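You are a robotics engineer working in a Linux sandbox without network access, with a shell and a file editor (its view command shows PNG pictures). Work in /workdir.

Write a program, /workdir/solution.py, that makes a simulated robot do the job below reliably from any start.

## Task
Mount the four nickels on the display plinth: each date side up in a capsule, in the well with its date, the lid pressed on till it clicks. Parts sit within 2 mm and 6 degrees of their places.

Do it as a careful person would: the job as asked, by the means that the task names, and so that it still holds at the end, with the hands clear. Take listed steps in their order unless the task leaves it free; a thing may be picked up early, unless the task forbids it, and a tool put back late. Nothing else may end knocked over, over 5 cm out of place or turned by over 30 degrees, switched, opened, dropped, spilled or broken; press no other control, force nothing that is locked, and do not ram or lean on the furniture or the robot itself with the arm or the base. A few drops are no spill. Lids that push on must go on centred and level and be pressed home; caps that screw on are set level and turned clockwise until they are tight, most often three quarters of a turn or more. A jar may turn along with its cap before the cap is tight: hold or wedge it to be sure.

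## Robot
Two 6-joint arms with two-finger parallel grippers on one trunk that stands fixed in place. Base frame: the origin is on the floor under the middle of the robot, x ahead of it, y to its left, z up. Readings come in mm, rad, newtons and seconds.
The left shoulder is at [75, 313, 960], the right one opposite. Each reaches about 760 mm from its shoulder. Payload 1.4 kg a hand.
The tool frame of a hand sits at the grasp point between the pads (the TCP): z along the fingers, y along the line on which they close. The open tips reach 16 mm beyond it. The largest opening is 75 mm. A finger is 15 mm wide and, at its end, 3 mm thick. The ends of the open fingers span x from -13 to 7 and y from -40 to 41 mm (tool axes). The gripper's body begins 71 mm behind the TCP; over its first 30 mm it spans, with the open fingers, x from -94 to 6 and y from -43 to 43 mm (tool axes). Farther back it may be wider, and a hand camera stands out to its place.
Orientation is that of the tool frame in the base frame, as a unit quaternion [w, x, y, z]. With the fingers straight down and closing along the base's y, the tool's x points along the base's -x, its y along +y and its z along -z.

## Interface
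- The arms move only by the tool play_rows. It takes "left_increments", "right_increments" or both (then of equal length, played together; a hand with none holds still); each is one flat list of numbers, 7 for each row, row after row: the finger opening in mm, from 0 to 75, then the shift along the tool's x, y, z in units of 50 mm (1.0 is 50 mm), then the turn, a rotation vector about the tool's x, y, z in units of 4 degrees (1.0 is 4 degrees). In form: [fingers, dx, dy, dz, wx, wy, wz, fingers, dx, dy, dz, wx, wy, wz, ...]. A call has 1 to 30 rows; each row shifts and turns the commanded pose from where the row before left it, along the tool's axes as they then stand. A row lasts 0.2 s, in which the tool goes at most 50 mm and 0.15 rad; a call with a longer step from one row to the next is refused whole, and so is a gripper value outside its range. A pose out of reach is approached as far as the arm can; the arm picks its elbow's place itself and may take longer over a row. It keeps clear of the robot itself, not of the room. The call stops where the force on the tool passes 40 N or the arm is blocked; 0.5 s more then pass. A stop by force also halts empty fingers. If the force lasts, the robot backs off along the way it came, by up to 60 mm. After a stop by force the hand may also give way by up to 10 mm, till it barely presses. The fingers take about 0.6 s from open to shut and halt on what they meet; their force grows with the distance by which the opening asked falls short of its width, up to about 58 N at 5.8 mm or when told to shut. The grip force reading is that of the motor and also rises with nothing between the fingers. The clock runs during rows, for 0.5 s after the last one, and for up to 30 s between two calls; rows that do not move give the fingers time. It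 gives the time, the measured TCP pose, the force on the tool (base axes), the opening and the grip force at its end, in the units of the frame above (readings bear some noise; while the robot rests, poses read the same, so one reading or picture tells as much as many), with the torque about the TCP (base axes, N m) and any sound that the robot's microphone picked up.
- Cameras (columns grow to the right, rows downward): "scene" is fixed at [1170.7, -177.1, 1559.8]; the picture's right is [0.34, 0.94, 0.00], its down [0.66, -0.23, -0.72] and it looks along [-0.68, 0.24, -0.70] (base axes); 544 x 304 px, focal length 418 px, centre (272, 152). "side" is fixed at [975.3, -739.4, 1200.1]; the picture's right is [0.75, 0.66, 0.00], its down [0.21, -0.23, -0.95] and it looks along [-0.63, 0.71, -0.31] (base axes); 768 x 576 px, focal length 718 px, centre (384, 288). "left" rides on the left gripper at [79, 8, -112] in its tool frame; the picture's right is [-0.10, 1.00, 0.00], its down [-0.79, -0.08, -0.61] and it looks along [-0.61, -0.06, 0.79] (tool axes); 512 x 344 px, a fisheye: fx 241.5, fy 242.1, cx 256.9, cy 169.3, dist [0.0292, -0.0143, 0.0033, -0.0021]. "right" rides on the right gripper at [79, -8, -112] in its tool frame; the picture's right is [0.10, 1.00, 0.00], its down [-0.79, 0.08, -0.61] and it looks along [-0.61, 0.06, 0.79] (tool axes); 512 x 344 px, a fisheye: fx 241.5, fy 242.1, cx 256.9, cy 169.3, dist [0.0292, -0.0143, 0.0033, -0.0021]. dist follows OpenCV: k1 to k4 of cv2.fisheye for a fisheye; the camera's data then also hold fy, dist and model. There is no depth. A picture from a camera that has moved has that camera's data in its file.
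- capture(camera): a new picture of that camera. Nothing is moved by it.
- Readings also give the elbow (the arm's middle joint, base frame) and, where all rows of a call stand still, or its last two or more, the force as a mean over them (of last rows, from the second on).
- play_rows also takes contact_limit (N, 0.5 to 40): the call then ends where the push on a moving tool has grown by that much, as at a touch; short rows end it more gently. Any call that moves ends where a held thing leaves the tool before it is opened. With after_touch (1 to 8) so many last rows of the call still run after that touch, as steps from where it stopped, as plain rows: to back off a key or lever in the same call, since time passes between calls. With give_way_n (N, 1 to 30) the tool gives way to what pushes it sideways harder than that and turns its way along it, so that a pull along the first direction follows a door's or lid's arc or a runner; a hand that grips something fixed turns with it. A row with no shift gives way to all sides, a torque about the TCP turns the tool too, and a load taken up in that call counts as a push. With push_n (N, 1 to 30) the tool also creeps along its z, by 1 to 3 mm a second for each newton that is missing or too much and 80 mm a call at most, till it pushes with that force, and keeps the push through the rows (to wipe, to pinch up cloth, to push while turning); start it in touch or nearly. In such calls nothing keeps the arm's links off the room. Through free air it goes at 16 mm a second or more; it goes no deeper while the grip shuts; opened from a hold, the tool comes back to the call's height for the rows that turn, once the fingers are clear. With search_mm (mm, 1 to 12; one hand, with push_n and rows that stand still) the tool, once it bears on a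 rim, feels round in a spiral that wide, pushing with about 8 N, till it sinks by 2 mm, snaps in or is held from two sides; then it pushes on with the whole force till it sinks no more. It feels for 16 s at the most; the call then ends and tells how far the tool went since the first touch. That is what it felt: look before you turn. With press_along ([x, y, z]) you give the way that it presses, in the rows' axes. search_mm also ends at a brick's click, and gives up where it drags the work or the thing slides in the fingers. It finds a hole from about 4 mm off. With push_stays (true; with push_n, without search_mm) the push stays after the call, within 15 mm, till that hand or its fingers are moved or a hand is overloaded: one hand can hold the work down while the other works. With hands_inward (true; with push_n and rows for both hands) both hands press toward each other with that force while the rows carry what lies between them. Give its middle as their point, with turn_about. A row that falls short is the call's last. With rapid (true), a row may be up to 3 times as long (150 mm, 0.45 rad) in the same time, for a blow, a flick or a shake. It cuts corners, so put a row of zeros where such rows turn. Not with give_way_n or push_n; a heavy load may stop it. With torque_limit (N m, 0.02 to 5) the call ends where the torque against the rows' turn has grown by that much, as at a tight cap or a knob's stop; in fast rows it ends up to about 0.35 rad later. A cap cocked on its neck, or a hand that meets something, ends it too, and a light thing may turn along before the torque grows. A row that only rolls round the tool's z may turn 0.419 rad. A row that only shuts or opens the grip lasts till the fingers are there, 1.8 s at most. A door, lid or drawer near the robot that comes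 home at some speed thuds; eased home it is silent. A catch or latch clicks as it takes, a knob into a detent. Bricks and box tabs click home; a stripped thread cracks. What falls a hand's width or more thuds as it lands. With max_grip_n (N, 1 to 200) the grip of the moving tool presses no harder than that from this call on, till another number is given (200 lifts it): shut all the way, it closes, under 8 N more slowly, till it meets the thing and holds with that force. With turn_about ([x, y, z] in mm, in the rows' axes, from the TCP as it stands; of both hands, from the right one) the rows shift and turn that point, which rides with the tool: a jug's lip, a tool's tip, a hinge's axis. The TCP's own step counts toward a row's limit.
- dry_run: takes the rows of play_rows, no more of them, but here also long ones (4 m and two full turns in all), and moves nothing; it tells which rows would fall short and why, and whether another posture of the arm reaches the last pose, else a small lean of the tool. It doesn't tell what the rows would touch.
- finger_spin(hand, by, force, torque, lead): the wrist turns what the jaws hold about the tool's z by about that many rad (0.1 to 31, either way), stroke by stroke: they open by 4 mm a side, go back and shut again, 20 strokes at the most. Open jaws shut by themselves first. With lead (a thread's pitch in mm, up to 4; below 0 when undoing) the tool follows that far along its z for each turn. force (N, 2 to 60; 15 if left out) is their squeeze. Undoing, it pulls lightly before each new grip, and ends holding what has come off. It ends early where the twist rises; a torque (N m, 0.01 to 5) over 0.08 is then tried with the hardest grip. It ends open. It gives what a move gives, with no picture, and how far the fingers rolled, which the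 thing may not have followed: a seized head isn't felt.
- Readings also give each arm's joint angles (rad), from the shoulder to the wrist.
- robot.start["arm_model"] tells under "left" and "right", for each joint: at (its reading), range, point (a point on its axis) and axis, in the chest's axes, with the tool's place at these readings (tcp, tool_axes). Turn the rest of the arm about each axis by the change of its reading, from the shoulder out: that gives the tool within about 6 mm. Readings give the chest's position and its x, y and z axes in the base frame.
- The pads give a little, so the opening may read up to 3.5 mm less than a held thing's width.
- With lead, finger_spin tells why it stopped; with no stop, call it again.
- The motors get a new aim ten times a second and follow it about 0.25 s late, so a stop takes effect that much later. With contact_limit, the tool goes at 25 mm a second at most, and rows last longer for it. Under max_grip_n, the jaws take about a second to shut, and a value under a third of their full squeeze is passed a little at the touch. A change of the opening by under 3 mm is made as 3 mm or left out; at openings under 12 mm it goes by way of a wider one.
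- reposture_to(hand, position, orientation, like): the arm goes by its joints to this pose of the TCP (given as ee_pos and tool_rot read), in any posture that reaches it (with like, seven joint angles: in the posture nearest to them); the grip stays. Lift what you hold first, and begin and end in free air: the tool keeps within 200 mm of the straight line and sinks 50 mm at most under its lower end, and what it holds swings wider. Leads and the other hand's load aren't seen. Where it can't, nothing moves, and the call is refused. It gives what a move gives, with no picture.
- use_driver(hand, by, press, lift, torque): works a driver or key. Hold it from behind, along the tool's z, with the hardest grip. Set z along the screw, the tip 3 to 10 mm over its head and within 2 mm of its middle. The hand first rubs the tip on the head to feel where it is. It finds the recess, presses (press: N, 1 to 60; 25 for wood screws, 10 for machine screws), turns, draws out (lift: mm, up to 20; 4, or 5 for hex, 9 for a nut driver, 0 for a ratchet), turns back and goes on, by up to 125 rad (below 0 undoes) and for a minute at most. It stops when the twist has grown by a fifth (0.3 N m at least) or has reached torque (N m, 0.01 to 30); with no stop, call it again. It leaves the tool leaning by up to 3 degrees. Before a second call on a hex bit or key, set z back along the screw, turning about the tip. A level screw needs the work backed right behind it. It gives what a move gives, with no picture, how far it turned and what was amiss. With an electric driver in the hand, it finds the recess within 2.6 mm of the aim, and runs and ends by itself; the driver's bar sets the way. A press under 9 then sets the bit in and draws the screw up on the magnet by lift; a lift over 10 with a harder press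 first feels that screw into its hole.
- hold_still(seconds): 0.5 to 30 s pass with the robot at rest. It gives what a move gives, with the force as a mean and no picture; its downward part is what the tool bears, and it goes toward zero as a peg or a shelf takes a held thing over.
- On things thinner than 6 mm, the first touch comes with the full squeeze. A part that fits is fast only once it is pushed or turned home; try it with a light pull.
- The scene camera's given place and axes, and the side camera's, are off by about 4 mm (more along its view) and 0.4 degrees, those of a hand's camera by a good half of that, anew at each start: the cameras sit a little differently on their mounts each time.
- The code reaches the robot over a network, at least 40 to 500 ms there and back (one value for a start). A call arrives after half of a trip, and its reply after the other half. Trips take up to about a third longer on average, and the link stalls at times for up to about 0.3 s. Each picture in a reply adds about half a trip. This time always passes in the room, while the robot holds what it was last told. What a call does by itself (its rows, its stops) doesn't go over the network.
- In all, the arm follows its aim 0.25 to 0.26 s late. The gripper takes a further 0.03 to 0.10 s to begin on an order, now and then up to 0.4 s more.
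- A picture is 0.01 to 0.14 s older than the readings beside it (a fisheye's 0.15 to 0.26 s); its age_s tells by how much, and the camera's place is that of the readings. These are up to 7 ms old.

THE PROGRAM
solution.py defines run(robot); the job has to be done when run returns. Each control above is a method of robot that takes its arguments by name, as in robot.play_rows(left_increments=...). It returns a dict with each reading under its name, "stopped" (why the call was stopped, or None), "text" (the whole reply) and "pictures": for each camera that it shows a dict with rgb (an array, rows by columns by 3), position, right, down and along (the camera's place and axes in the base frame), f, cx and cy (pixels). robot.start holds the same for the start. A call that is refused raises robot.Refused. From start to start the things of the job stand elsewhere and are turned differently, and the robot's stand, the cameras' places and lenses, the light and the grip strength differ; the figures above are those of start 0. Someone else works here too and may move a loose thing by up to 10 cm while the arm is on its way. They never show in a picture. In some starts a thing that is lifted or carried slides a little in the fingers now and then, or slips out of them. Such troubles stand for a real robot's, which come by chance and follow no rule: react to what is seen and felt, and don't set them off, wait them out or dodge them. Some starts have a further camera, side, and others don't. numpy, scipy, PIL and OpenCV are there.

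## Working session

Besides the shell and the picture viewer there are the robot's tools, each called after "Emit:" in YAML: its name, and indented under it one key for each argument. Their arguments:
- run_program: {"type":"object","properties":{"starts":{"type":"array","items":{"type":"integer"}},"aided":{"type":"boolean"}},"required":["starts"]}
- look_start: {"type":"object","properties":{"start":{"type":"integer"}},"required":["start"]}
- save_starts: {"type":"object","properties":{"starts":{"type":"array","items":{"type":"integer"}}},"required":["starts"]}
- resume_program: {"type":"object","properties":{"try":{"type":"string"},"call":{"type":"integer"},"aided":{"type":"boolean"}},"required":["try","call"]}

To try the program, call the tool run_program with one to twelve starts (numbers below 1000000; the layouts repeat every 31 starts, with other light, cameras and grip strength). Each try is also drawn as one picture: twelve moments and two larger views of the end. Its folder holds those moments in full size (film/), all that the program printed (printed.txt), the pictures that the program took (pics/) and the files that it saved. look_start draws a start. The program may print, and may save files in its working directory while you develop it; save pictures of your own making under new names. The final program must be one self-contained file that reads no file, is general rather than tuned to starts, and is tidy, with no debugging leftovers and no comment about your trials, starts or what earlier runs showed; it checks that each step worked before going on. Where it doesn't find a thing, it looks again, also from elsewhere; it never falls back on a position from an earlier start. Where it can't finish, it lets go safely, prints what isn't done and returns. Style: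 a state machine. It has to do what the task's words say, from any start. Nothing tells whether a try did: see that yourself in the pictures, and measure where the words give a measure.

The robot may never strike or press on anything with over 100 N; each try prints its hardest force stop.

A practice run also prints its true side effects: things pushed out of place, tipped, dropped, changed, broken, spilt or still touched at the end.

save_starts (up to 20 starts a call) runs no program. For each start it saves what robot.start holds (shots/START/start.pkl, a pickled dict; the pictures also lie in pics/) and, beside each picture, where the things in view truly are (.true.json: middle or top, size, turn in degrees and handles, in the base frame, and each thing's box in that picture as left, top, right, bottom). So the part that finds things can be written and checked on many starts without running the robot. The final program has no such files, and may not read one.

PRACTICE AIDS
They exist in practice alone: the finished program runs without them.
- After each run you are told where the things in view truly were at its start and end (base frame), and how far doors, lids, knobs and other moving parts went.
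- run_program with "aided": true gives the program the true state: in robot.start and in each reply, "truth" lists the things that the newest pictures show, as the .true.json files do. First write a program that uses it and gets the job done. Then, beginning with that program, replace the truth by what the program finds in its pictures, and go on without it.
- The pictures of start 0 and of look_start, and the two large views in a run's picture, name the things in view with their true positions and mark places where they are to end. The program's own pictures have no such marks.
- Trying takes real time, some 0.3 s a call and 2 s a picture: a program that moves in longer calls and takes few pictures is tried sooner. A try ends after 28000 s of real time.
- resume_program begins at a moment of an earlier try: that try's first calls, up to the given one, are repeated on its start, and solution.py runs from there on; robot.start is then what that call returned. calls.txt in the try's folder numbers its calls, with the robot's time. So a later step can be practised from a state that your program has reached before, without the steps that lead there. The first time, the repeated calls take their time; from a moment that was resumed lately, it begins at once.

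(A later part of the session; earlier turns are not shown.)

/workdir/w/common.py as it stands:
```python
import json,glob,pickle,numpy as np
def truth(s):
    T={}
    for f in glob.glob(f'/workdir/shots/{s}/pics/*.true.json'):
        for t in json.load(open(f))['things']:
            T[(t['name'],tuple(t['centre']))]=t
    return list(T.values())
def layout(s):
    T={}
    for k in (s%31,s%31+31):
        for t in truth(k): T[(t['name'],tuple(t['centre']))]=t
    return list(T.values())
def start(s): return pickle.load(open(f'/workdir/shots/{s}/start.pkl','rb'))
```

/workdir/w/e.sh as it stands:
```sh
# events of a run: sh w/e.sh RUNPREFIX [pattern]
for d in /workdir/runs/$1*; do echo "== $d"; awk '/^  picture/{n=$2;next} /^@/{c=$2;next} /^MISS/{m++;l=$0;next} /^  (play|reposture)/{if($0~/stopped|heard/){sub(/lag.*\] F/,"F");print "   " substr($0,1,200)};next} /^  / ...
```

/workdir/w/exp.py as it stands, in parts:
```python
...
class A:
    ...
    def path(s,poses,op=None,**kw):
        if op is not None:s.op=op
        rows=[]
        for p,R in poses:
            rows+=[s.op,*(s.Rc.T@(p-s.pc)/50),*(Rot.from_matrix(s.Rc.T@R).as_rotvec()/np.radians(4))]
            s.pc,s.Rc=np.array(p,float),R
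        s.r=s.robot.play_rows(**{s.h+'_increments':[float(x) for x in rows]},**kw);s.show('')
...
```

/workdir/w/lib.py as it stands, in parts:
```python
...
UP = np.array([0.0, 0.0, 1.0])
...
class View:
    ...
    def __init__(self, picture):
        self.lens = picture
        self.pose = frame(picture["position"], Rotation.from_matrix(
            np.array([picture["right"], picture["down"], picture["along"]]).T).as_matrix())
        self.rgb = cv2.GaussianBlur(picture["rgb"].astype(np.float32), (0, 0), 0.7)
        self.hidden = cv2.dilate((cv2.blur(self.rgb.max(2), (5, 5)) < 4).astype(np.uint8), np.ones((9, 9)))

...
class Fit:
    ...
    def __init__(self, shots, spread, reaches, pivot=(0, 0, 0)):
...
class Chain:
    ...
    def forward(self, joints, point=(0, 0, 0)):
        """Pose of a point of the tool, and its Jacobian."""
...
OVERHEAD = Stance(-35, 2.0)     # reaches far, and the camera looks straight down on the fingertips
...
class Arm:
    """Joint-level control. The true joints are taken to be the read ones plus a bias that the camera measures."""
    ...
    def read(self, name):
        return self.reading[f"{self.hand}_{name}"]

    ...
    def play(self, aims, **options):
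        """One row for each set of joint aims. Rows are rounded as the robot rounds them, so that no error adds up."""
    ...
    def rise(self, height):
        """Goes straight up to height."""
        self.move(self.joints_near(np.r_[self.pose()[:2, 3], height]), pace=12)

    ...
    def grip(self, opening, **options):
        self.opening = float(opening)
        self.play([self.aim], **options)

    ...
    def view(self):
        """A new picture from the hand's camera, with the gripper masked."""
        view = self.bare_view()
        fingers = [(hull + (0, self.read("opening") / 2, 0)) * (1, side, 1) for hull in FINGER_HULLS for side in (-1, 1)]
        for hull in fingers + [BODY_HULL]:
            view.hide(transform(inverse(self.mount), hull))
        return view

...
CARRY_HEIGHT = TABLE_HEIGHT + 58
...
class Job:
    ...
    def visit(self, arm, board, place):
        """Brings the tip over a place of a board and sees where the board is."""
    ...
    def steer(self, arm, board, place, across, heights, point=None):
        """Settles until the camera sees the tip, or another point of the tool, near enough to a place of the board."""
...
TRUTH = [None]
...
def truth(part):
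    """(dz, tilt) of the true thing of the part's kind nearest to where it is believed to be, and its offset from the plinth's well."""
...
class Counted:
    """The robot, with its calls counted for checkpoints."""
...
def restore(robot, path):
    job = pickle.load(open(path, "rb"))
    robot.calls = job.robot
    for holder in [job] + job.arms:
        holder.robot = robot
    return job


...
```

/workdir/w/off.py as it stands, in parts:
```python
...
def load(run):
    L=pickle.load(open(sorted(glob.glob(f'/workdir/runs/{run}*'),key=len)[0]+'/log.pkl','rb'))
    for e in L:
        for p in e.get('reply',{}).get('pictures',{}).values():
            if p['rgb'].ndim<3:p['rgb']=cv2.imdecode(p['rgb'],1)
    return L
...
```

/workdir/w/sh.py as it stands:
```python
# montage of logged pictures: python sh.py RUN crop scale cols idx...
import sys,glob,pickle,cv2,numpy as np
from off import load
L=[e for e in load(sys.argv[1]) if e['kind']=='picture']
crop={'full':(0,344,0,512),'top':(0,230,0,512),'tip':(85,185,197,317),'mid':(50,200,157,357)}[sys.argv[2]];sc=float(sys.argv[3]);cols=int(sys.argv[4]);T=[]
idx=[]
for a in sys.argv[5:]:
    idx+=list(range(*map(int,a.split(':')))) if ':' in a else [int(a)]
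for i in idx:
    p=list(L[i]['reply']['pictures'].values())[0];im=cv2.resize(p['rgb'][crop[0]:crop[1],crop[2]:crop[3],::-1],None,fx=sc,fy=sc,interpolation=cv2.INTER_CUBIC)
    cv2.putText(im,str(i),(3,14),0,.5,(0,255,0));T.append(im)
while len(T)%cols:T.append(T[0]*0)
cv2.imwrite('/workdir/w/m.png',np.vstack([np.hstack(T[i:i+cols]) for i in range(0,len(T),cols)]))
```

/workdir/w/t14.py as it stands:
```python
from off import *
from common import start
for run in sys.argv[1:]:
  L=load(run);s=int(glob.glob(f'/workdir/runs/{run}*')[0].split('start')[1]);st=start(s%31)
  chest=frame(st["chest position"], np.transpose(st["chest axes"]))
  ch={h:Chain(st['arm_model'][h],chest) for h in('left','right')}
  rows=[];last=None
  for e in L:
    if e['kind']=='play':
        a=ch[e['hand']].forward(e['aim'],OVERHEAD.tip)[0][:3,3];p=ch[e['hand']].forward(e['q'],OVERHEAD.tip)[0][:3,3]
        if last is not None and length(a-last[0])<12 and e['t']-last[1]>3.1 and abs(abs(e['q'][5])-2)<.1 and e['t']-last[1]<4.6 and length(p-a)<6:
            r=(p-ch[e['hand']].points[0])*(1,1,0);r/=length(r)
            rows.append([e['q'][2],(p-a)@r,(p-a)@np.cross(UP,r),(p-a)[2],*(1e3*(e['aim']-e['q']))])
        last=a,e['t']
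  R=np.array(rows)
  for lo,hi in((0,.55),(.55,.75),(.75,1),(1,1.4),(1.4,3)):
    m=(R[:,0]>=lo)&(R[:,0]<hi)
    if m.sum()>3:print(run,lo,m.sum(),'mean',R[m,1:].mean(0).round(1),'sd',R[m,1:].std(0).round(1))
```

View /workdir/w/m.png

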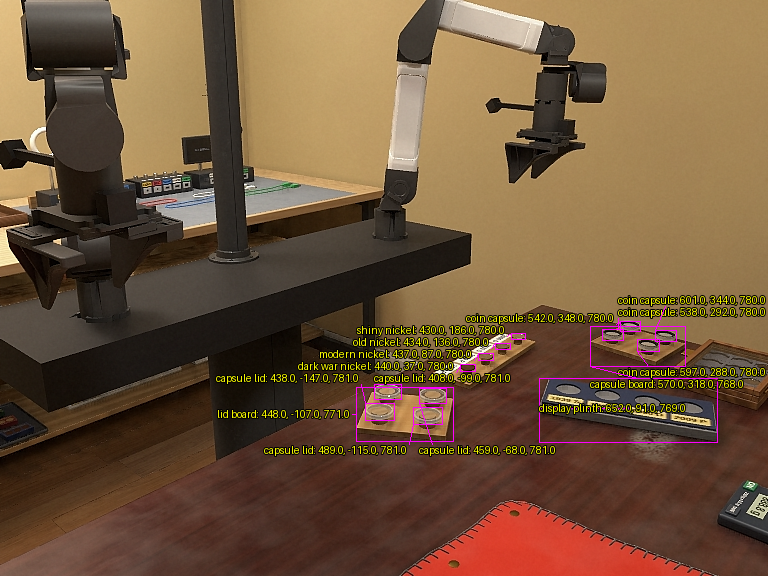

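```bash
cd /workdir/w; cat p4.py | head -50; sh e.sh 026_start8 | grep -av "DECIDE\|HELD\|PICK\|CHECK" | cut -c1-130; grep -a -B3 -A3 "snap" ../runs/026_start2/out.txt | head -8 | cut -c1-170
```

```text
from off import *
from common import start
import time
def one(s):
    R=type('R',(),{'start':start(s)});arms=[Arm(R,'left'),Arm(R,'right')];Bs=[Board(n) for n in('plinth','coin','capsule','lid')];P=Bs[0]
    v=View(R.start['pictures']['scene']);t=time.time()
    f=max((find_boards(v,v.pose,o,[]) for o in(Bs,[Bs[k] for k in(0,1,3,2)])),key=lambda f:sum(x[0] for x in f.values()))
    poses={b:follow(v,b,f[b][1],10) for b in Bs};o=f'{s:2} '+''.join('!' if p is None else '' for p in poses.values());poses={b:f[b][1] if p is None else p for b,p in poses.items()}
    x,y,a=pickle.load(open('lays.pkl','rb'))[s%31]['plinth'];off=poses[P][:3,3]-(x,y,760)
    c=poses[P][:3,3];circles=[(a.base+off,length((c-a.base)[:2])+a.spare(c)) for a in arms];home=flat(poses[P]);t1=time.time()
    sp=[max(r-length((transform(poses[P],w)-b)[:2]) for b,r in circles) for w in ROW];h=int(np.argmax(sp))
    if min(sp)>0: return o+f'stay {min(sp):.0f} R {circles[0][1]:.0f}',[]
    room=Room(v,poses);fm=lambda m,g:f'm{m:.0f} {(g-home)[:2].round()} {np.degrees(g-home)[2]:.0f} '
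    def pin(now,g,ws):
        out=[]
        for a in arms:
            for w in ws:
                for side in [(0,-1,0)]+([(np.sign(ROW[w][0]),0,0)] if w in(0,3) else []):
                    p=Pinch(a,ROW[w],np.array(side,float),P)
                    for tl in(36,42,46):
                        n=0
                        for sh in np.linspace(0,1,5):
                            if p.stance(frame(-off)@level(*now+sh*(g-now)),tl) is None:break
                            n+=1
                        out.append((n,-tl,round(p.width),a.hand[0],w,int(room.gap_at(transform(level(*now),p.outside)))))
        return max(out)
    m,g=room.best_pose(home,ROW,circles,True)
    if m>6: return o+'small '+fm(m,g)+str(pin(home,g,range(4))),[home,g]
    o+=f'({m:.0f}) ';m,g=room.best_pose(home,[w for k,w in enumerate(ROW) if k!=h],circles,False);o+='big '+fm(m,g)+str(pin(home,g,range(4)))
    v.hide(transform(inverse(v.pose)@poses[P],P.hull()),6);poses[P]=level(*g);room=Room(v,poses);m,g2=room.best_pose(home,[ROW[h]],circles,True)
    return o+' back '+fm(m,g2)+str(pin(g,g2,[h]))+f' {t1-t:.0f}s {time.time()-t1:.0f}s',[home,g,g2]
from multiprocessing import Pool
r=list(Pool(2).imap(one,range(40)))
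print('\n'.join(x[0] for x in r))
pickle.dump({s:[(p[0]+1j*p[1],p[2]) for p in x[1]] for s,x in enumerate(r) if x[1] and s<31},open('plans.pkl','wb'))
== /workdir/runs/026_start8
@23/8 SLIDE 12.0 [-16. -60. 63.] offset [13.66 -8.29 0. ]
@23/13 PINCH right [-25. -21.95 15.9 ] 36.1 42.0 0.34 33.7 (4 [-0.3 -1.06 -0.67])
@23/14 TOW 5.5 [-2.08 -7.8 11.44] [1.14 -6.62 6.41] twist 3.01 z -0.04 33.7 [-18. 3. 26. 70. 24. -57.]
@23/15 TOW 6.02 [-4.52 -6.06 12.18] [0.64 -5.45 6.55] twist 7.32 z -0.32 33.7 [-12. 5. 25. 94. -4. -45.]
@23/16 TOW 6.69 [-6.4 -5.23 12.41] [-1.29 -10.32 10.43] twist 7.66 z -0.33 33.7 [-0. 14. 21. 106. -43. -20.]
     play r 101.5 tip [581.21  -8.23 778.08] F [-0.6, 0.5, 0.0] op 0.0 38.8 stopped in row 3 (right hand): the held thing left the
@23/16 TOW stopped in row 3 (right hand): the held thing left the tool; the commanded pose is now the measured one
@50/18 SLIDE 11.93 [-20. -8. 30.] offset [12.85 -3.84 0. ]
@50/22 PINCH right [25. -21.95 15.9 ] 36.1 42.0 0.02 33.7 (6 [0.18 -0.29 -0.02])
@50/23 TOW 5.5 [-5.94 -2.38 12.45] [-2.55 0.06 5.13] twist 5.15 z 0.59 33.7 [8. 13. 7. 91. -47. -53.]
@50/24 TOW 6.34 [-5.79 -3.39 12.33] [-9.45 -0.22 12.39] twist 6.02 z 0.07 33.7 [4. 23. 1. 84. -36. -37.]
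@50/25 TOW 6.26 [-2.74 -5.73 13.34] [-7.64 -5.12 14. ] twist 5.73 z -0.05 33.7 [-9. 24. -9. 59. -14. -44.]
@50/26 TROUBLE slide the plinth is not seen
@77/27 SLIDE 12.0 [0. 8. 0.] offset [7.02 -6.48 0. ]
@77/32 PINCH right [-25. -21.95 15.9 ] 36.1 42.0 -0.46 33.7 (5 [0.43 0.73 0.95])
@77/33 TOW 5.5 [0. 8. 0.] [-6.2 16.66 0.76] twist 1.96 z 2.12 33.7 [24. -11. -8. -65. -78. 16.]
@77/34 TOW 4.63 [6.2 -8.66 -0.76] [5.63 -9.6 -0.5 ] twist -0.27 z 1.54 33.7 [-28. 6. -20. -27. 85. -36.]
@103/36 SLIDE 12.0 [-8. 0. 3.] offset [-2.46 -0.56 0. ]
@103/41 PINCH right [-25. -21.95 15.9 ] 36.1 42.0 -0.47 33.7 (4 [-0.84 0.24 -0.26])
@103/42 TOW 5.5 [-8. 0. 4.19] [-5.66 2.03 3.1 ] twist 1.68 z 0.25 33.7 [21. 18. 25. 125. -66. -26.]
@126/44 SLIDE 12.0 [0. 0. 3.] offset [-4.12 0.75 0. ]
@126/48 PINCH right [-25. -21.95 15.9 ] 36.1 42.0 -0.51 33.7 (4 [-0.62 0.37 -0.06])
@126/49 TOW 5.5 [0. 0. 4.19] [-3.38 2.1 4.86] twist 0.17 z 1.59 33.7 [2. 7. -7. -2. -34. -31.]
@126/50 TOW 5.43 [3.38 -2.1 -0.67] [14.63 -15.17 -3.77] twist -3.1 z 4.05 33.7 [-19. -8. -16. -75. 62. -12.]
@126/51 TOW 3.76 [-11.26 13.07 3.1 ] [-5.74 5.96 -1.94] twist 1.52 z 0.67 33.7 [35. 6. 13. 24. -73. 13.]
@126/52 TOW 4.73 [-5.51 7.12 5.04] [-13.69 11.95 7.94] twist 1.7 z 0.02 33.7 [31. 13. -5. 31. -81. 8.]
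@126/53 TOW 3.82 [8.18 -4.83 -2.9 ] [0.76 -0.73 -0.36] twist -0.23 z 0.49 33.7 [-26. -0. -29. -65. 77. -3.]
@126/54 TOW 4.71 [7.42 -4.11 -2.55] [13.45 -16.35 -5.38] twist -0.95 z 2.02 33.7 [-20. -6. -20. -81. 71. -12.]
@157/56 SLIDE 12.0 [-4. 24. 0.] offset [-5.36 1.74 0. ]
@157/60 PINCH right [-25. -21.95 15.9 ] 36.1 42.0 -0.56 33.7 (4 [-0.44 -1.56 0.86])
@157/61 TOW 5.5 [-2.3 13.81 0. ] [-16.81 31.94 3.56] twist 1.74 z 2.3 33.7 [12. -5. -4. -50. -76. 12.]
@157/62 TOW 3.47 [12.81 -7.94 -3.56] [4.89 -3.32 0.16] twist -0.76 z 1.2 33.7 [-27. 1. -24. -66. 73. -12.]
@157/63 TOW 4.45 [7.92 -4.62 -3.72] [14.02 -12.55 -5.88] twist -1.59 z 2.83 33.7 [-24. -11. -4. -77. 70. -13.]
@157/64 TOW 3.51 [-6.09 7.93 2.16] [0.04 0.05 -0.02] twist 0.21 z 2.16 33.7 [33. 5. 15. 18. -77. 9.]
@157/65 TOW 4.53 [-6.13 7.88 2.18] [-5.23 5.34 1.31] twist 1.34 z 1.48 33.7 [46. 6. 12. 25. -91. 3.]
@188/68 SLIDE 12.0 [-4. 4. 0.] offset [-6.51 2.97 0. ]
@188/72 PINCH right [-25. -21.95 15.9 ] 36.1 42.0 -0.51 33.7 (4 [-0.56 -0.72 1.51])
@188/73 TOW 5.5 [-4. 4. 0.] [-2.12 1.29 -0.45] twist 1.24 z 1.24 33.7 [48. 6. 24. 49. -103. 10.]
@209/75 SLIDE 12.0 [-4. 0. 0.] offset [-6.98 4.05 0. ]
@209/79 PINCH right [-25. -21.95 15.9 ] 36.1 42.0 -0.51 33.7 (4 [-0.9 0.31 0.2 ])
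@209/80 TOW 5.5 [-4. 0. 0.] [-3.51 0.6 0.15] twist 1.33 z -1.07 33.7 [24. 19. 34. 116. -59. 3.]
@230/86 DATES (1, 3, 0, 2) 0.31057215 [0.81 0.83 0.96 0.95] [1.38 1.37 1.2 1.13 1.14 1.18 1.13 1.14]
@253/89 PUT capsule left plinth [75. 12. 17.11] spare 25.96
@287/102 PUT coin left plinth [75. 12.38 23.45] spare 36.15
@306/109 PUT capsule left plinth [25. 12. 18.] spare 46.52
@330/117 PUT coin left plinth [25.09 11.83 23.68] spare 42.39
@359/127 PUT capsule left plinth [-25. 12. 17.82] spare 49.07
@382/135 PUT coin left plinth [-24.88 11.67 23.61] spare 43.89
@415/145 PUT lid right plinth [-24.88 11.67 20.78] spare 27.54
     play r 897.6 tip [565.79  -3.78 776.63] F [-2.1, -1.8, 12.6] op 4.4 0.0  heard: snap
@426/152 PRESS 13 True [17. 96. 44. 93. 131. -3.] (5 [0. 0.95 -1.5 ])
@426/153 PRESSED True [0.29 0.57] truth capsule lid z 21.0 tilt 0 [-0.4 -0.1]
@450/157 PUT lid right coin [25. 12. 16.7] spare 142.52
@488/167 PUT lid left plinth [75. 12.38 20.95] spare 16.34
@488/168 TROUBLE put the plinth board is not seen
@491/168 PUT lid left plinth [75. 12.38 20.95] spare 16.34
@491/169 TROUBLE put the plinth board is not seen
@494/169 PUT lid left plinth [75. 12.38 20.95] spare 16.34
@494/170 TROUBLE put the plinth board is not seen
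MISS [-0.51  0.9   2.71]
  play r 433.0 tip [ 625.96 -141.28  784.6 ] lag [-0.2 -4.7 -1.8  7.1 -1.6  0.1] F [2.7, -0.2, 0.0] op 2.7 0.3 
MISS [-0.38  0.38 -1.9 ]
  play r 436.4 tip [ 624.56 -141.27  786.49] lag [ -0.7   3.3 -11.3   5.1  -2.   -5. ] F [3.3, -0.7, 0.6] op 2.7 0.0  heard: snap
MISS [-0.92 -0.91 -0.01]
  play r 439.9 tip [ 625.22 -140.06  788.63] lag [-2.3 -0.8  4.7 -8.4  1.2 -5.1] F [-9.2, -0.6, 0.7] op 2.7 0.1 
MISS [-1.79  0.16  2.13]
--
```

```bash
cd /workdir/w; python sh.py 026_start8 full 1 3 167 168 169; grep -a -A3 "picture 16[78]$" ../runs/026_start8/out.txt | cut -c1-120; grep -n "436.4\|439.9" ../runs/026_start2/calls.txt | cut -c1-120
python - <<'E'
from off import *
from common import start
import lib
R=type('R',(),{'start':start(0)})
for t in (35,30,28,26,24,20):
    lib.OVERHEAD.__init__(-t,2.0);a=Arm(R,'left');r=a.reach
    lib.OVERHEAD.__init__(-t,2.04);a=Arm(R,'left')
    print(t,r,a.reach,64.3*np.cos(np.radians(t))-87*np.sin(np.radians(t)))
print(a.chain.limits)
E
```

```text
  picture 167
  locate coin 195 0.93 [-0.59 -0.02 -0.06] [0.11 0.03 0.01] [ 0.08 -0.16 -0.04  0.  ]
MISS [ 0.82 -0.48 -0.27]
  sight lid 48 1.0 [0.11 0.04] [0.11 0.  ] -> [25.44 11.68 16.  ]
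--
  picture 168
  locate plinth 46 0.98 [0.06 0.02 0.11] [-0.04  0.08  0.04] [ 0.05  0.    0.   -0.03]
  locate plinth 21 0.15 [ 0.35 -0.18  1.69] [0.09 0.2  0.11] [ 0.01  0.    0.01 -0.01]
TROUBLE put the plinth board is not seen
191:191 436.4 s play_rows
192:192 439.9 s play_rows
35 601.0859375 438.0 2.7703264852411635
30 594.25 438.0 12.185433463339415
28 591.3203125 438.0 15.929504258456504
26 588.390625 438.0 19.654167406386705
24 584.484375 438.0 23.354884978824614
20 576.671875 438.0 30.66648304720073
[[-2.58  3.02]
 [-1.54  2.06]
 [ 0.03  3.05]
 [-1.54  1.54]
 [ 0.03  3.11]
 [-2.06  2.06]]
```

View /workdir/w/m.png

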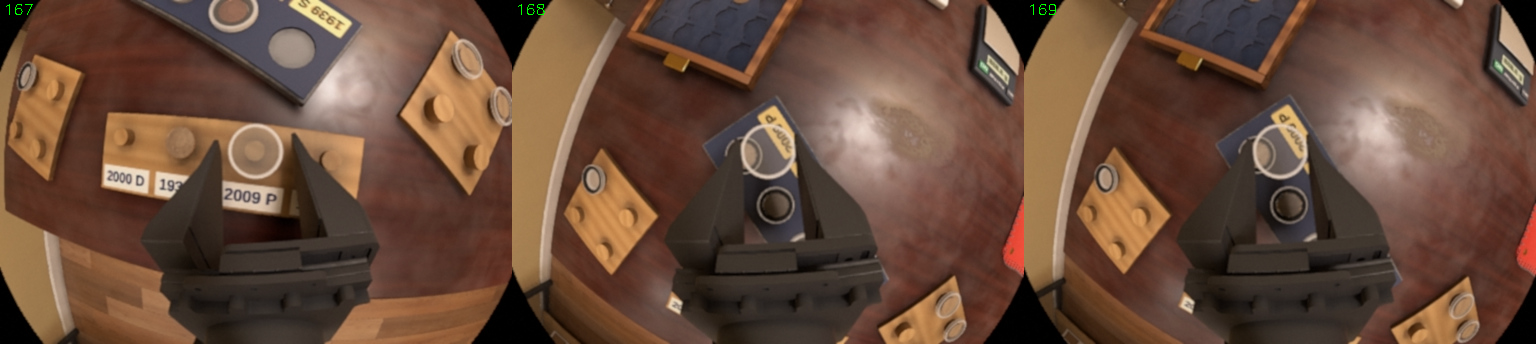

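```bash
cd /workdir/w; cat > ../solution.py <<'E'
import sys; sys.path.insert(0,'/workdir/w')
from lib import *
def run(robot):
    robot=Counted(robot);job=restore(robot,'/workdir/runs/026_start2/job182.pkl')
    arm=job.errand.arm;L=pickle.load(open('/workdir/runs/026_start2/log.pkl','rb'))
    e=[e for e in L if e['kind']=='play' and e['t']<436.5][-1]
    arm.aim=e['aim'];arm.command=arm.chain.forward(arm.aim)[0];arm.bias=e['bias'];arm.trim=e['trim']
    arm.play([arm.aim]);arm.rise(CARRY_HEIGHT);arm.opening=45
    part=job.errand.part;job.visit(arm,job.plinth,part.place);print(truth(part))
    job.steer(arm,job.plinth,part.place+11*UP,4,(-4,4))
    job.steer(arm,job.plinth,part.place+2.0*UP,1.5,(-.5,1.5));arm.grip(0,max_grip_n=20);print(arm.read('opening'));arm.rise(CARRY_HEIGHT);arm.view()
    print([(t['name'],t['centre']) for t in TRUTH[0] if t['centre'][2]>785])
E
sed -i "s/^import time/import time,lib;lib.OVERHEAD.__init__(-26,2.0)/" p4.py; python p4.py | head -31 | cut -c1-150
```

```text
 0 (-3) big m12 [-76.  24.] 21 (5, -36, 36, 'r', 0, 134) back m12 [0. 0.] 0 (5, -36, 36, 'r', 0, 94) 3s 1s
 1 stay 66 R 588
 2 (-25) big m12 [-96. -32.] -57 (5, -36, 14, 'r', 0, 75) back m12 [-32. -16.] -0 (5, -36, 36, 'l', 0, 14) 3s 1s
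 3 small m7 [-40. -12.] -24 (5, -36, 36, 'l', 3, 105)
 4 small m12 [-36.  -8.] -21 (5, -36, 36, 'r', 3, 86)
 5 small m8 [-40.  12.] 24 (5, -36, 36, 'l', 1, 134)
 6 small m12 [-36.  -4.] -12 (5, -36, 36, 'l', 3, 81)
 7 small m12 [-32.  16.] -18 (5, -36, 36, 'l', 3, 90)
 8 (-19) big m9 [-40. -60.] 87 (4, -36, 36, 'r', 1, 114) back m12 [0. 0.] -0 (3, -36, 14, 'r', 0, 18) 2s 1s
 9 small m12 [-36.  12.] 6 (5, -36, 36, 'r', 3, 71)
10 stay 4 R 588
11 (-7) big m9 [-80.  16.] -6 (5, -36, 14, 'l', 0, 63) back m12 [-32.  16.] 3 (5, -36, 36, 'l', 0, 6) 2s 1s
12 (-18) big m12 [-88. -36.] -45 (5, -36, 36, 'l', 3, 105) back m12 [-16.   8.] 0 (5, -36, 36, 'l', 3, 104) 2s 1s
13 (-1) big m12 [-36.  24.] 45 (5, -36, 36, 'r', 0, 87) back m12 [4. 0.] 0 (5, -36, 36, 'r', 0, 118) 2s 1s
14 (-12) big m9 [-48.  12.] -75 (5, -36, 36, 'l', 3, 70) back m12 [0. 0.] 360 (3, -46, 36, 'l', 3, 30) 2s 1s
15 (-17) big m12 [-60.   8.] -72 (5, -36, 14, 'l', 0, 44) back m12 [0. 0.] 0 (5, -36, 14, 'l', 0, 26) 2s 1s
16 stay 88 R 588
17 stay 23 R 588
18 (-16) big m12 [-92. -24.] 12 (5, -42, 14, 'r', 0, 102) back m7 [-40.  16.] 24 (5, -36, 36, 'l', 3, 71) 3s 1s
19 small m12 [-12.  -8.] -9 (5, -36, 36, 'r', 3, 134)
20 (-12) big m12 [-36. -20.] -69 (5, -36, 36, 'l', 3, 70) back m12 [0. 0.] 360 (2, -36, 14, 'r', 3, 39) 2s 1s
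21 (-7) big m12 [-96.   4.] 0 (5, -36, 36, 'r', 3, 64) back m12 [0. 0.] 0 (5, -36, 36, 'r', 3, 42) 2s 1s
22 stay 88 R 588
23 (3) big m12 [-52.  20.] 27 (5, -36, 36, 'r', 3, 70) back m12 [0. 0.] 0 (5, -36, 36, 'r', 3, 23) 2s 1s
24 stay 31 R 588
25 stay 114 R 588
26 small m12 [-16.  -4.] -15 (5, -36, 36, 'r', 3, 78)
27 stay 3 R 588
28 (-25) big m12 [ -96. -144.] -3 (5, -42, 14, 'r', 3, 78) back m8 [-36. -16.] -24 (5, -36, 36, 'r', 3, 57) 2s 1s
29 stay 32 R 588
30 (-34) big m12 [-80.   0.] -87 (3, -42, 36, 'r', 3, 86) back m12 [-4. -8.] 357 (2, -36, 14, 'r', 3, 43) 2s 1s
```

Emit:
resume_program:
  try: "runs/026_start2"
  call: 191
  aided: true

```text
start 2: the program ran to its end; ended at 462 s after 13 calls; force stops 0; side effects: capsule lid is still touched; picture: runs/027_start2/film.png
truly, at the start (base frame, mm): display plinth middle [673.0, -46.0, 769.0], turned -13.0 degrees; coin capsule middle [427.0, 153.0, 780.0], turned -81.0 degrees; old nickel middle [466.0, -28.0, 780.0], turned -117.0 degrees; coin capsule middle [435.0, 98.0, 780.0], turned -81.0 degrees; dark war nickel middle [472.0, -128.0, 780.0], turned -92.0 degrees; coin capsule middle [486.0, 162.0, 780.0], turned -81.0 degrees; shiny nickel middle [464.0, 22.0, 780.0], turned -67.0 degrees; coin capsule middle [494.0, 107.0, 780.0], turned -81.0 degrees; modern nickel middle [469.0, -78.0, 780.0], turned -42.0 degrees; capsule lid middle [521.0, -215.0, 781.0], turned -106.0 degrees; capsule lid middle [505.0, -269.0, 781.0], turned -106.0 degrees; capsule lid middle [578.0, -232.0, 781.0], turned -106.0 degrees; capsule lid middle [562.0, -286.0, 781.0], turned -106.0 degrees; find board middle [456.0, -54.0, 769.0], turned -87.0 degrees; lid board middle [542.0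, -251.0, 771.0], turned -106.0 degrees; capsule board middle [460.0, 130.0, 768.0], turned -81.0 degrees
truly, at the end (base frame, mm): display plinth middle [580.0, -76.0, 769.0], turned -68.0 degrees; coin capsule middle [427.0, 153.0, 780.0], turned -81.0 degrees; old nickel middle [466.0, -28.0, 780.0], turned -117.0 degrees; coin capsule middle [614.0, -141.0, 802.0], turned -120.0 degrees; dark war nickel middle [472.0, -128.0, 780.0], turned -92.0 degrees; coin capsule middle [486.0, 162.0, 780.0], turned -81.0 degrees; shiny nickel middle [464.0, 22.0, 780.0], turned -67.0 degrees; coin capsule middle [494.0, 107.0, 780.0], turned -81.0 degrees; modern nickel middle [614.0, -141.0, 803.0], turned -58.0 degrees; capsule lid middle [521.0, -215.0, 781.0], turned -106.0 degrees; capsule lid middle [614.0, -141.0, 805.0], turned -89.0 degrees; capsule lid middle [578.0, -232.0, 781.0], turned -106.0 degrees; capsule lid middle [562.0, -286.0, 781.0], turned -106.0 degrees; lid board middle [542.0, -251.0, 771.0], turned -106.0 degrees; find board middle [456.0, -54.0, 769.0], turned -87.0 degrees; scale power button middle [828.0, -152.0, 775.0], slid to -0.0 (shut 0.0, open 2.0)
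truly, parts that move: coin case lid turns from 0 (shut) to 105 (open) degrees: -0 at the start, -0 to -0 on the way, -0 at the end; scale power button slides from 0 (shut) to 2 (open) mm: -0 at the start, -0 to -0 on the way, -0 at the end; scale tare button slides from 0 (shut) to 2 (open) mm: -0 at the start, -0 to -0 on the way, -0 at the end
truth capsule lid z 22.0 tilt 0 [-0.5 -1.1]
34.3
[('coin capsule', [614.0, -141.0, 802.0]), ('modern nickel', [614.0, -141.0, 803.0]), ('capsule lid', [614.0, -141.0, 805.0])]
```

```bash
cd /workdir/w; cat ../runs/*/out.txt | grep -ao "heard: .*" | sort | uniq -c; for s in 2 3 10 8; do f=../runs/026_start$s/out.txt; echo $s $(grep -ac "^  play" $f) $(grep -ac "^  picture" $f) $(grep -ac restless $f) $(stat -c %y $f); done; sh e.sh 026_start10 | grep -a "CHECK\|PRESS " | sed 's/truth.* z/z/' | cut -c1-120;python t14.py 026_start10 026_start8 026_start2;  awk '/^@ 3[0-9][0-9] put/,/check/' ../runs/026_start10/out.txt | sed 's/  */ /g; s/\[ /[/g; s/ F \[.*//' | grep -av "^ picture" | head -30 | cut -c1-130
```

```text
     11 heard: snap
2 274 125 6 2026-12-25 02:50:08.888940950 +0000
3 190 51 1 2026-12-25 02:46:04.534907984 +0000
10 673 437 425 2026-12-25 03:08:01.775003597 +0000
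8 325 171 13 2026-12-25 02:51:17.183457378 +0000
@167/69 CHECK capsule True [0.52 -0.43 -0. ] z 18.0 tilt 0 [0.3 -0. ] (12 [0.32 0.22 -1.72])
@254/105 CHECK coin True [0.34 -0.25 0. ] z 19.0 tilt 0 [1.3 0.2] (10 [0.06 0.1 0.28])
@326/133 CHECK lid True [0.13 -0.37 0. ] z 22.0 tilt 0 [0.3 -0. ] (10 [-0.07 0.78 -0.65])
@334/141 PRESS 13 True [-21. 93. 47. 74. -128. 2.] (4 [-0.36 0.4 -0.23])
@428/173 CHECK capsule True [-0.08 -0.1 -0. ] z 18.0 tilt 0 [0.4 -0.5] (8 [-0.13 -0.04 -0.59])
@497/201 CHECK coin True [0.25 -0.62 0. ] z 19.0 tilt 0 [0.4 -0.5] (7 [-0.4 0.16 -0.62])
@563/229 CHECK lid True [0.92 -0.25 0. ] z 22.0 tilt 0 [0.4 -0.5] (4 [0.27 -0.42 -0.13])
@571/234 PRESS 16 True [-22. 99. 63. 77. -145. 0.] (4 [0.43 -0.24 -0.59])
@653/263 CHECK capsule True [0.01 -0.59 -0. ] z 18.0 tilt 0 [0.4 -1. ] (7 [-0.19 -0.65 -0.11])
@724/292 CHECK coin True [0.18 0.03 0. ] z 19.0 tilt 0 [0.4 -1. ] (8 [0.23 -0.53 -0.23])
@784/317 CHECK lid True [0.6 -0.22 0. ] z 22.0 tilt 0 [0.4 -1. ] (4 [-0.09 -0.2 -0.69])
@792/325 PRESS 16 True [-19. 92. 51. 86. -148. 2.] (4 [0.11 -0.5 0.05])
@882/354 CHECK capsule True [-0.54 0.11 -0. ] z 18.0 tilt 0 [-0.8 -0.6] (10 [-0.47 0.27 -0.85])
@955/383 CHECK coin True [0.04 -0.08 0. ] z 19.0 tilt 0 [0.2 -0.4] (10 [0.41 0.61 -0.22])
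@1067/424 CHECK lid True [0.09 -0.12 0. ] z 22.0 tilt 0 [-0.8 -0.6] (11 [0.16 -0.15 -0.29])
@1075/432 PRESS 13 True [-14. 72. 33. 76. -119. 2.] (4 [-0.03 0.18 -0.41])
026_start10 0.55 14 mean [-0.4  0.1 -1.3  0.3 -4.   4.2 -4.   1.1  2.2] sd [0.6 0.8 1.4 1.3 3.4 6.9 5.2 2.6 2.6]
026_start10 0.75 23 mean [ 0.1  0.2  0.3  0.2 -0.5  2.2 -2.5 -0.8  2.1] sd [0.8 0.8 0.9 1.2 2.2 4.3 5.3 4.6 1.8]
026_start10 1 8 mean [-0.6 -0.3 -0.2 -0.4  0.3  0.2 -3.7  1.2  1.3] sd [0.6 0.5 0.8 1.  1.6 1.9 3.1 2.2 2. ]
026_start10 1.4 51 mean [-0.7  0.  -0.9  0.1 -1.5  0.2 -2.5  1.3  1.7] sd [0.8 0.6 1.  1.3 2.5 3.1 3.7 2.1 2. ]
026_start8 1 33 mean [ -0.5  -2.1  -0.7  -3.5   5.2 -16.   15.2  -1.8  14. ] sd [1.1 0.7 0.6 1.8 2.4 5.3 7.7 2.1 5.5]
026_start8 1.4 32 mean [ -1.8  -0.7  -1.8  -2.    1.5 -12.8  10.6  -1.7  11.6] sd [ 1.5  1.   0.8  2.2  3.3  6.8 11.9  2.5  7.6]
026_start2 0.75 91 mean [-0.1 -0.2 -0.7 -0.2 -1.4  1.6 -1.9 -2.4 -2.5] sd [0.7 0.7 1.  1.2 3.7 7.7 7.3 2.1 2.1]
026_start2 1.4 18 mean [-0.6 -0.1 -1.2 -0.6 -1.2 -1.1 -0.4 -3.4 -2.9] sd [1.  0.7 0.9 1.5 2.4 3.7 3.3 1.7 3. ]
@ 395 put
PUT capsule left plinth [-25. 12. 18.31] spare 67.31
 play l 552.8 tip [533.16 51.03 821.96] lag [6.3 11. -5.8 5. 1.2 0. ]
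 restless
 play l 554.8 tip [533.25 50.81 821.85] lag [6.1 10.1 -4.6 4.8 1. -0.1]
 restless
 play l 556.6 tip [533.25 50.63 821.95] lag [5.8 10.1 -4.5 4.9 1. -0. ]
 restless
 play l 558.6 tip [533.31 50.55 821.97] lag [5.8 10. -4.2 5.1 1.1 0. ]
 restless
 play l 560.5 tip [533.3 50.47 821.97] lag [5.7 10. -4.2 5.1 1.1 0. ]
 locate plinth 191 0.99 [-0.38 -0.09 0.04] [0.12 -0.25 0.09] [0.14 0.03 0.01 -0.03]
 surprise [1.07 -0.67 0.52] [-0.27 0.36 -0.33] False
 held capsule 84 1.0 [-0.08 -0.04] [-0.01 -0.03] -> [27.95 29.96 17. ]
 play l 564.1 tip [530.22 48.53 787.69] lag [0.4 2.2 -6.4 6.4 1.1 5. ]
MISS [0.29 0.28 -0.61]
 restless
 play l 565.9 tip [530.29 48.9 787.37] lag [1. 1.4 -6.4 6.4 0.9 5. ]
 restless
 play l 567.8 tip [530.29 48.9 787.37] lag [1. 1.4 -6.4 6.4 0.9 5. ]
 restless
 play l 569.6 tip [530.38 49.08 787.35] lag [1.5 1.5 -6.4 6.3 1.2 5. ]
 restless
 play l 571.6 tip [530.38 49.08 787.35] lag [1.5 1.5 -6.4 6.3 1.2 5. ]
 locate plinth 225 0.98 [-0.56 -2.16 -0.06] [-0.01 0.02 0.26] [0.15 0. 0. -0.07]
MISS [0.83 1.86 -0.89]
 held capsule 84 1.0 [-0.01 -0.01] [-0.01 -0.03] -> [28.02 30. 17. ]
 play l 574.8 tip [531.49 50.07 781.04] lag [-2.2 3.1 -1.7 -1.3 -2.2 -0.1]
MISS [-0.07 -0.15 1.74]
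 play l 578.2 tip [531.04 50.42 777.08] lag [-1.6 -2.7 -0.5 -1.1 -0.4 2. ]
```

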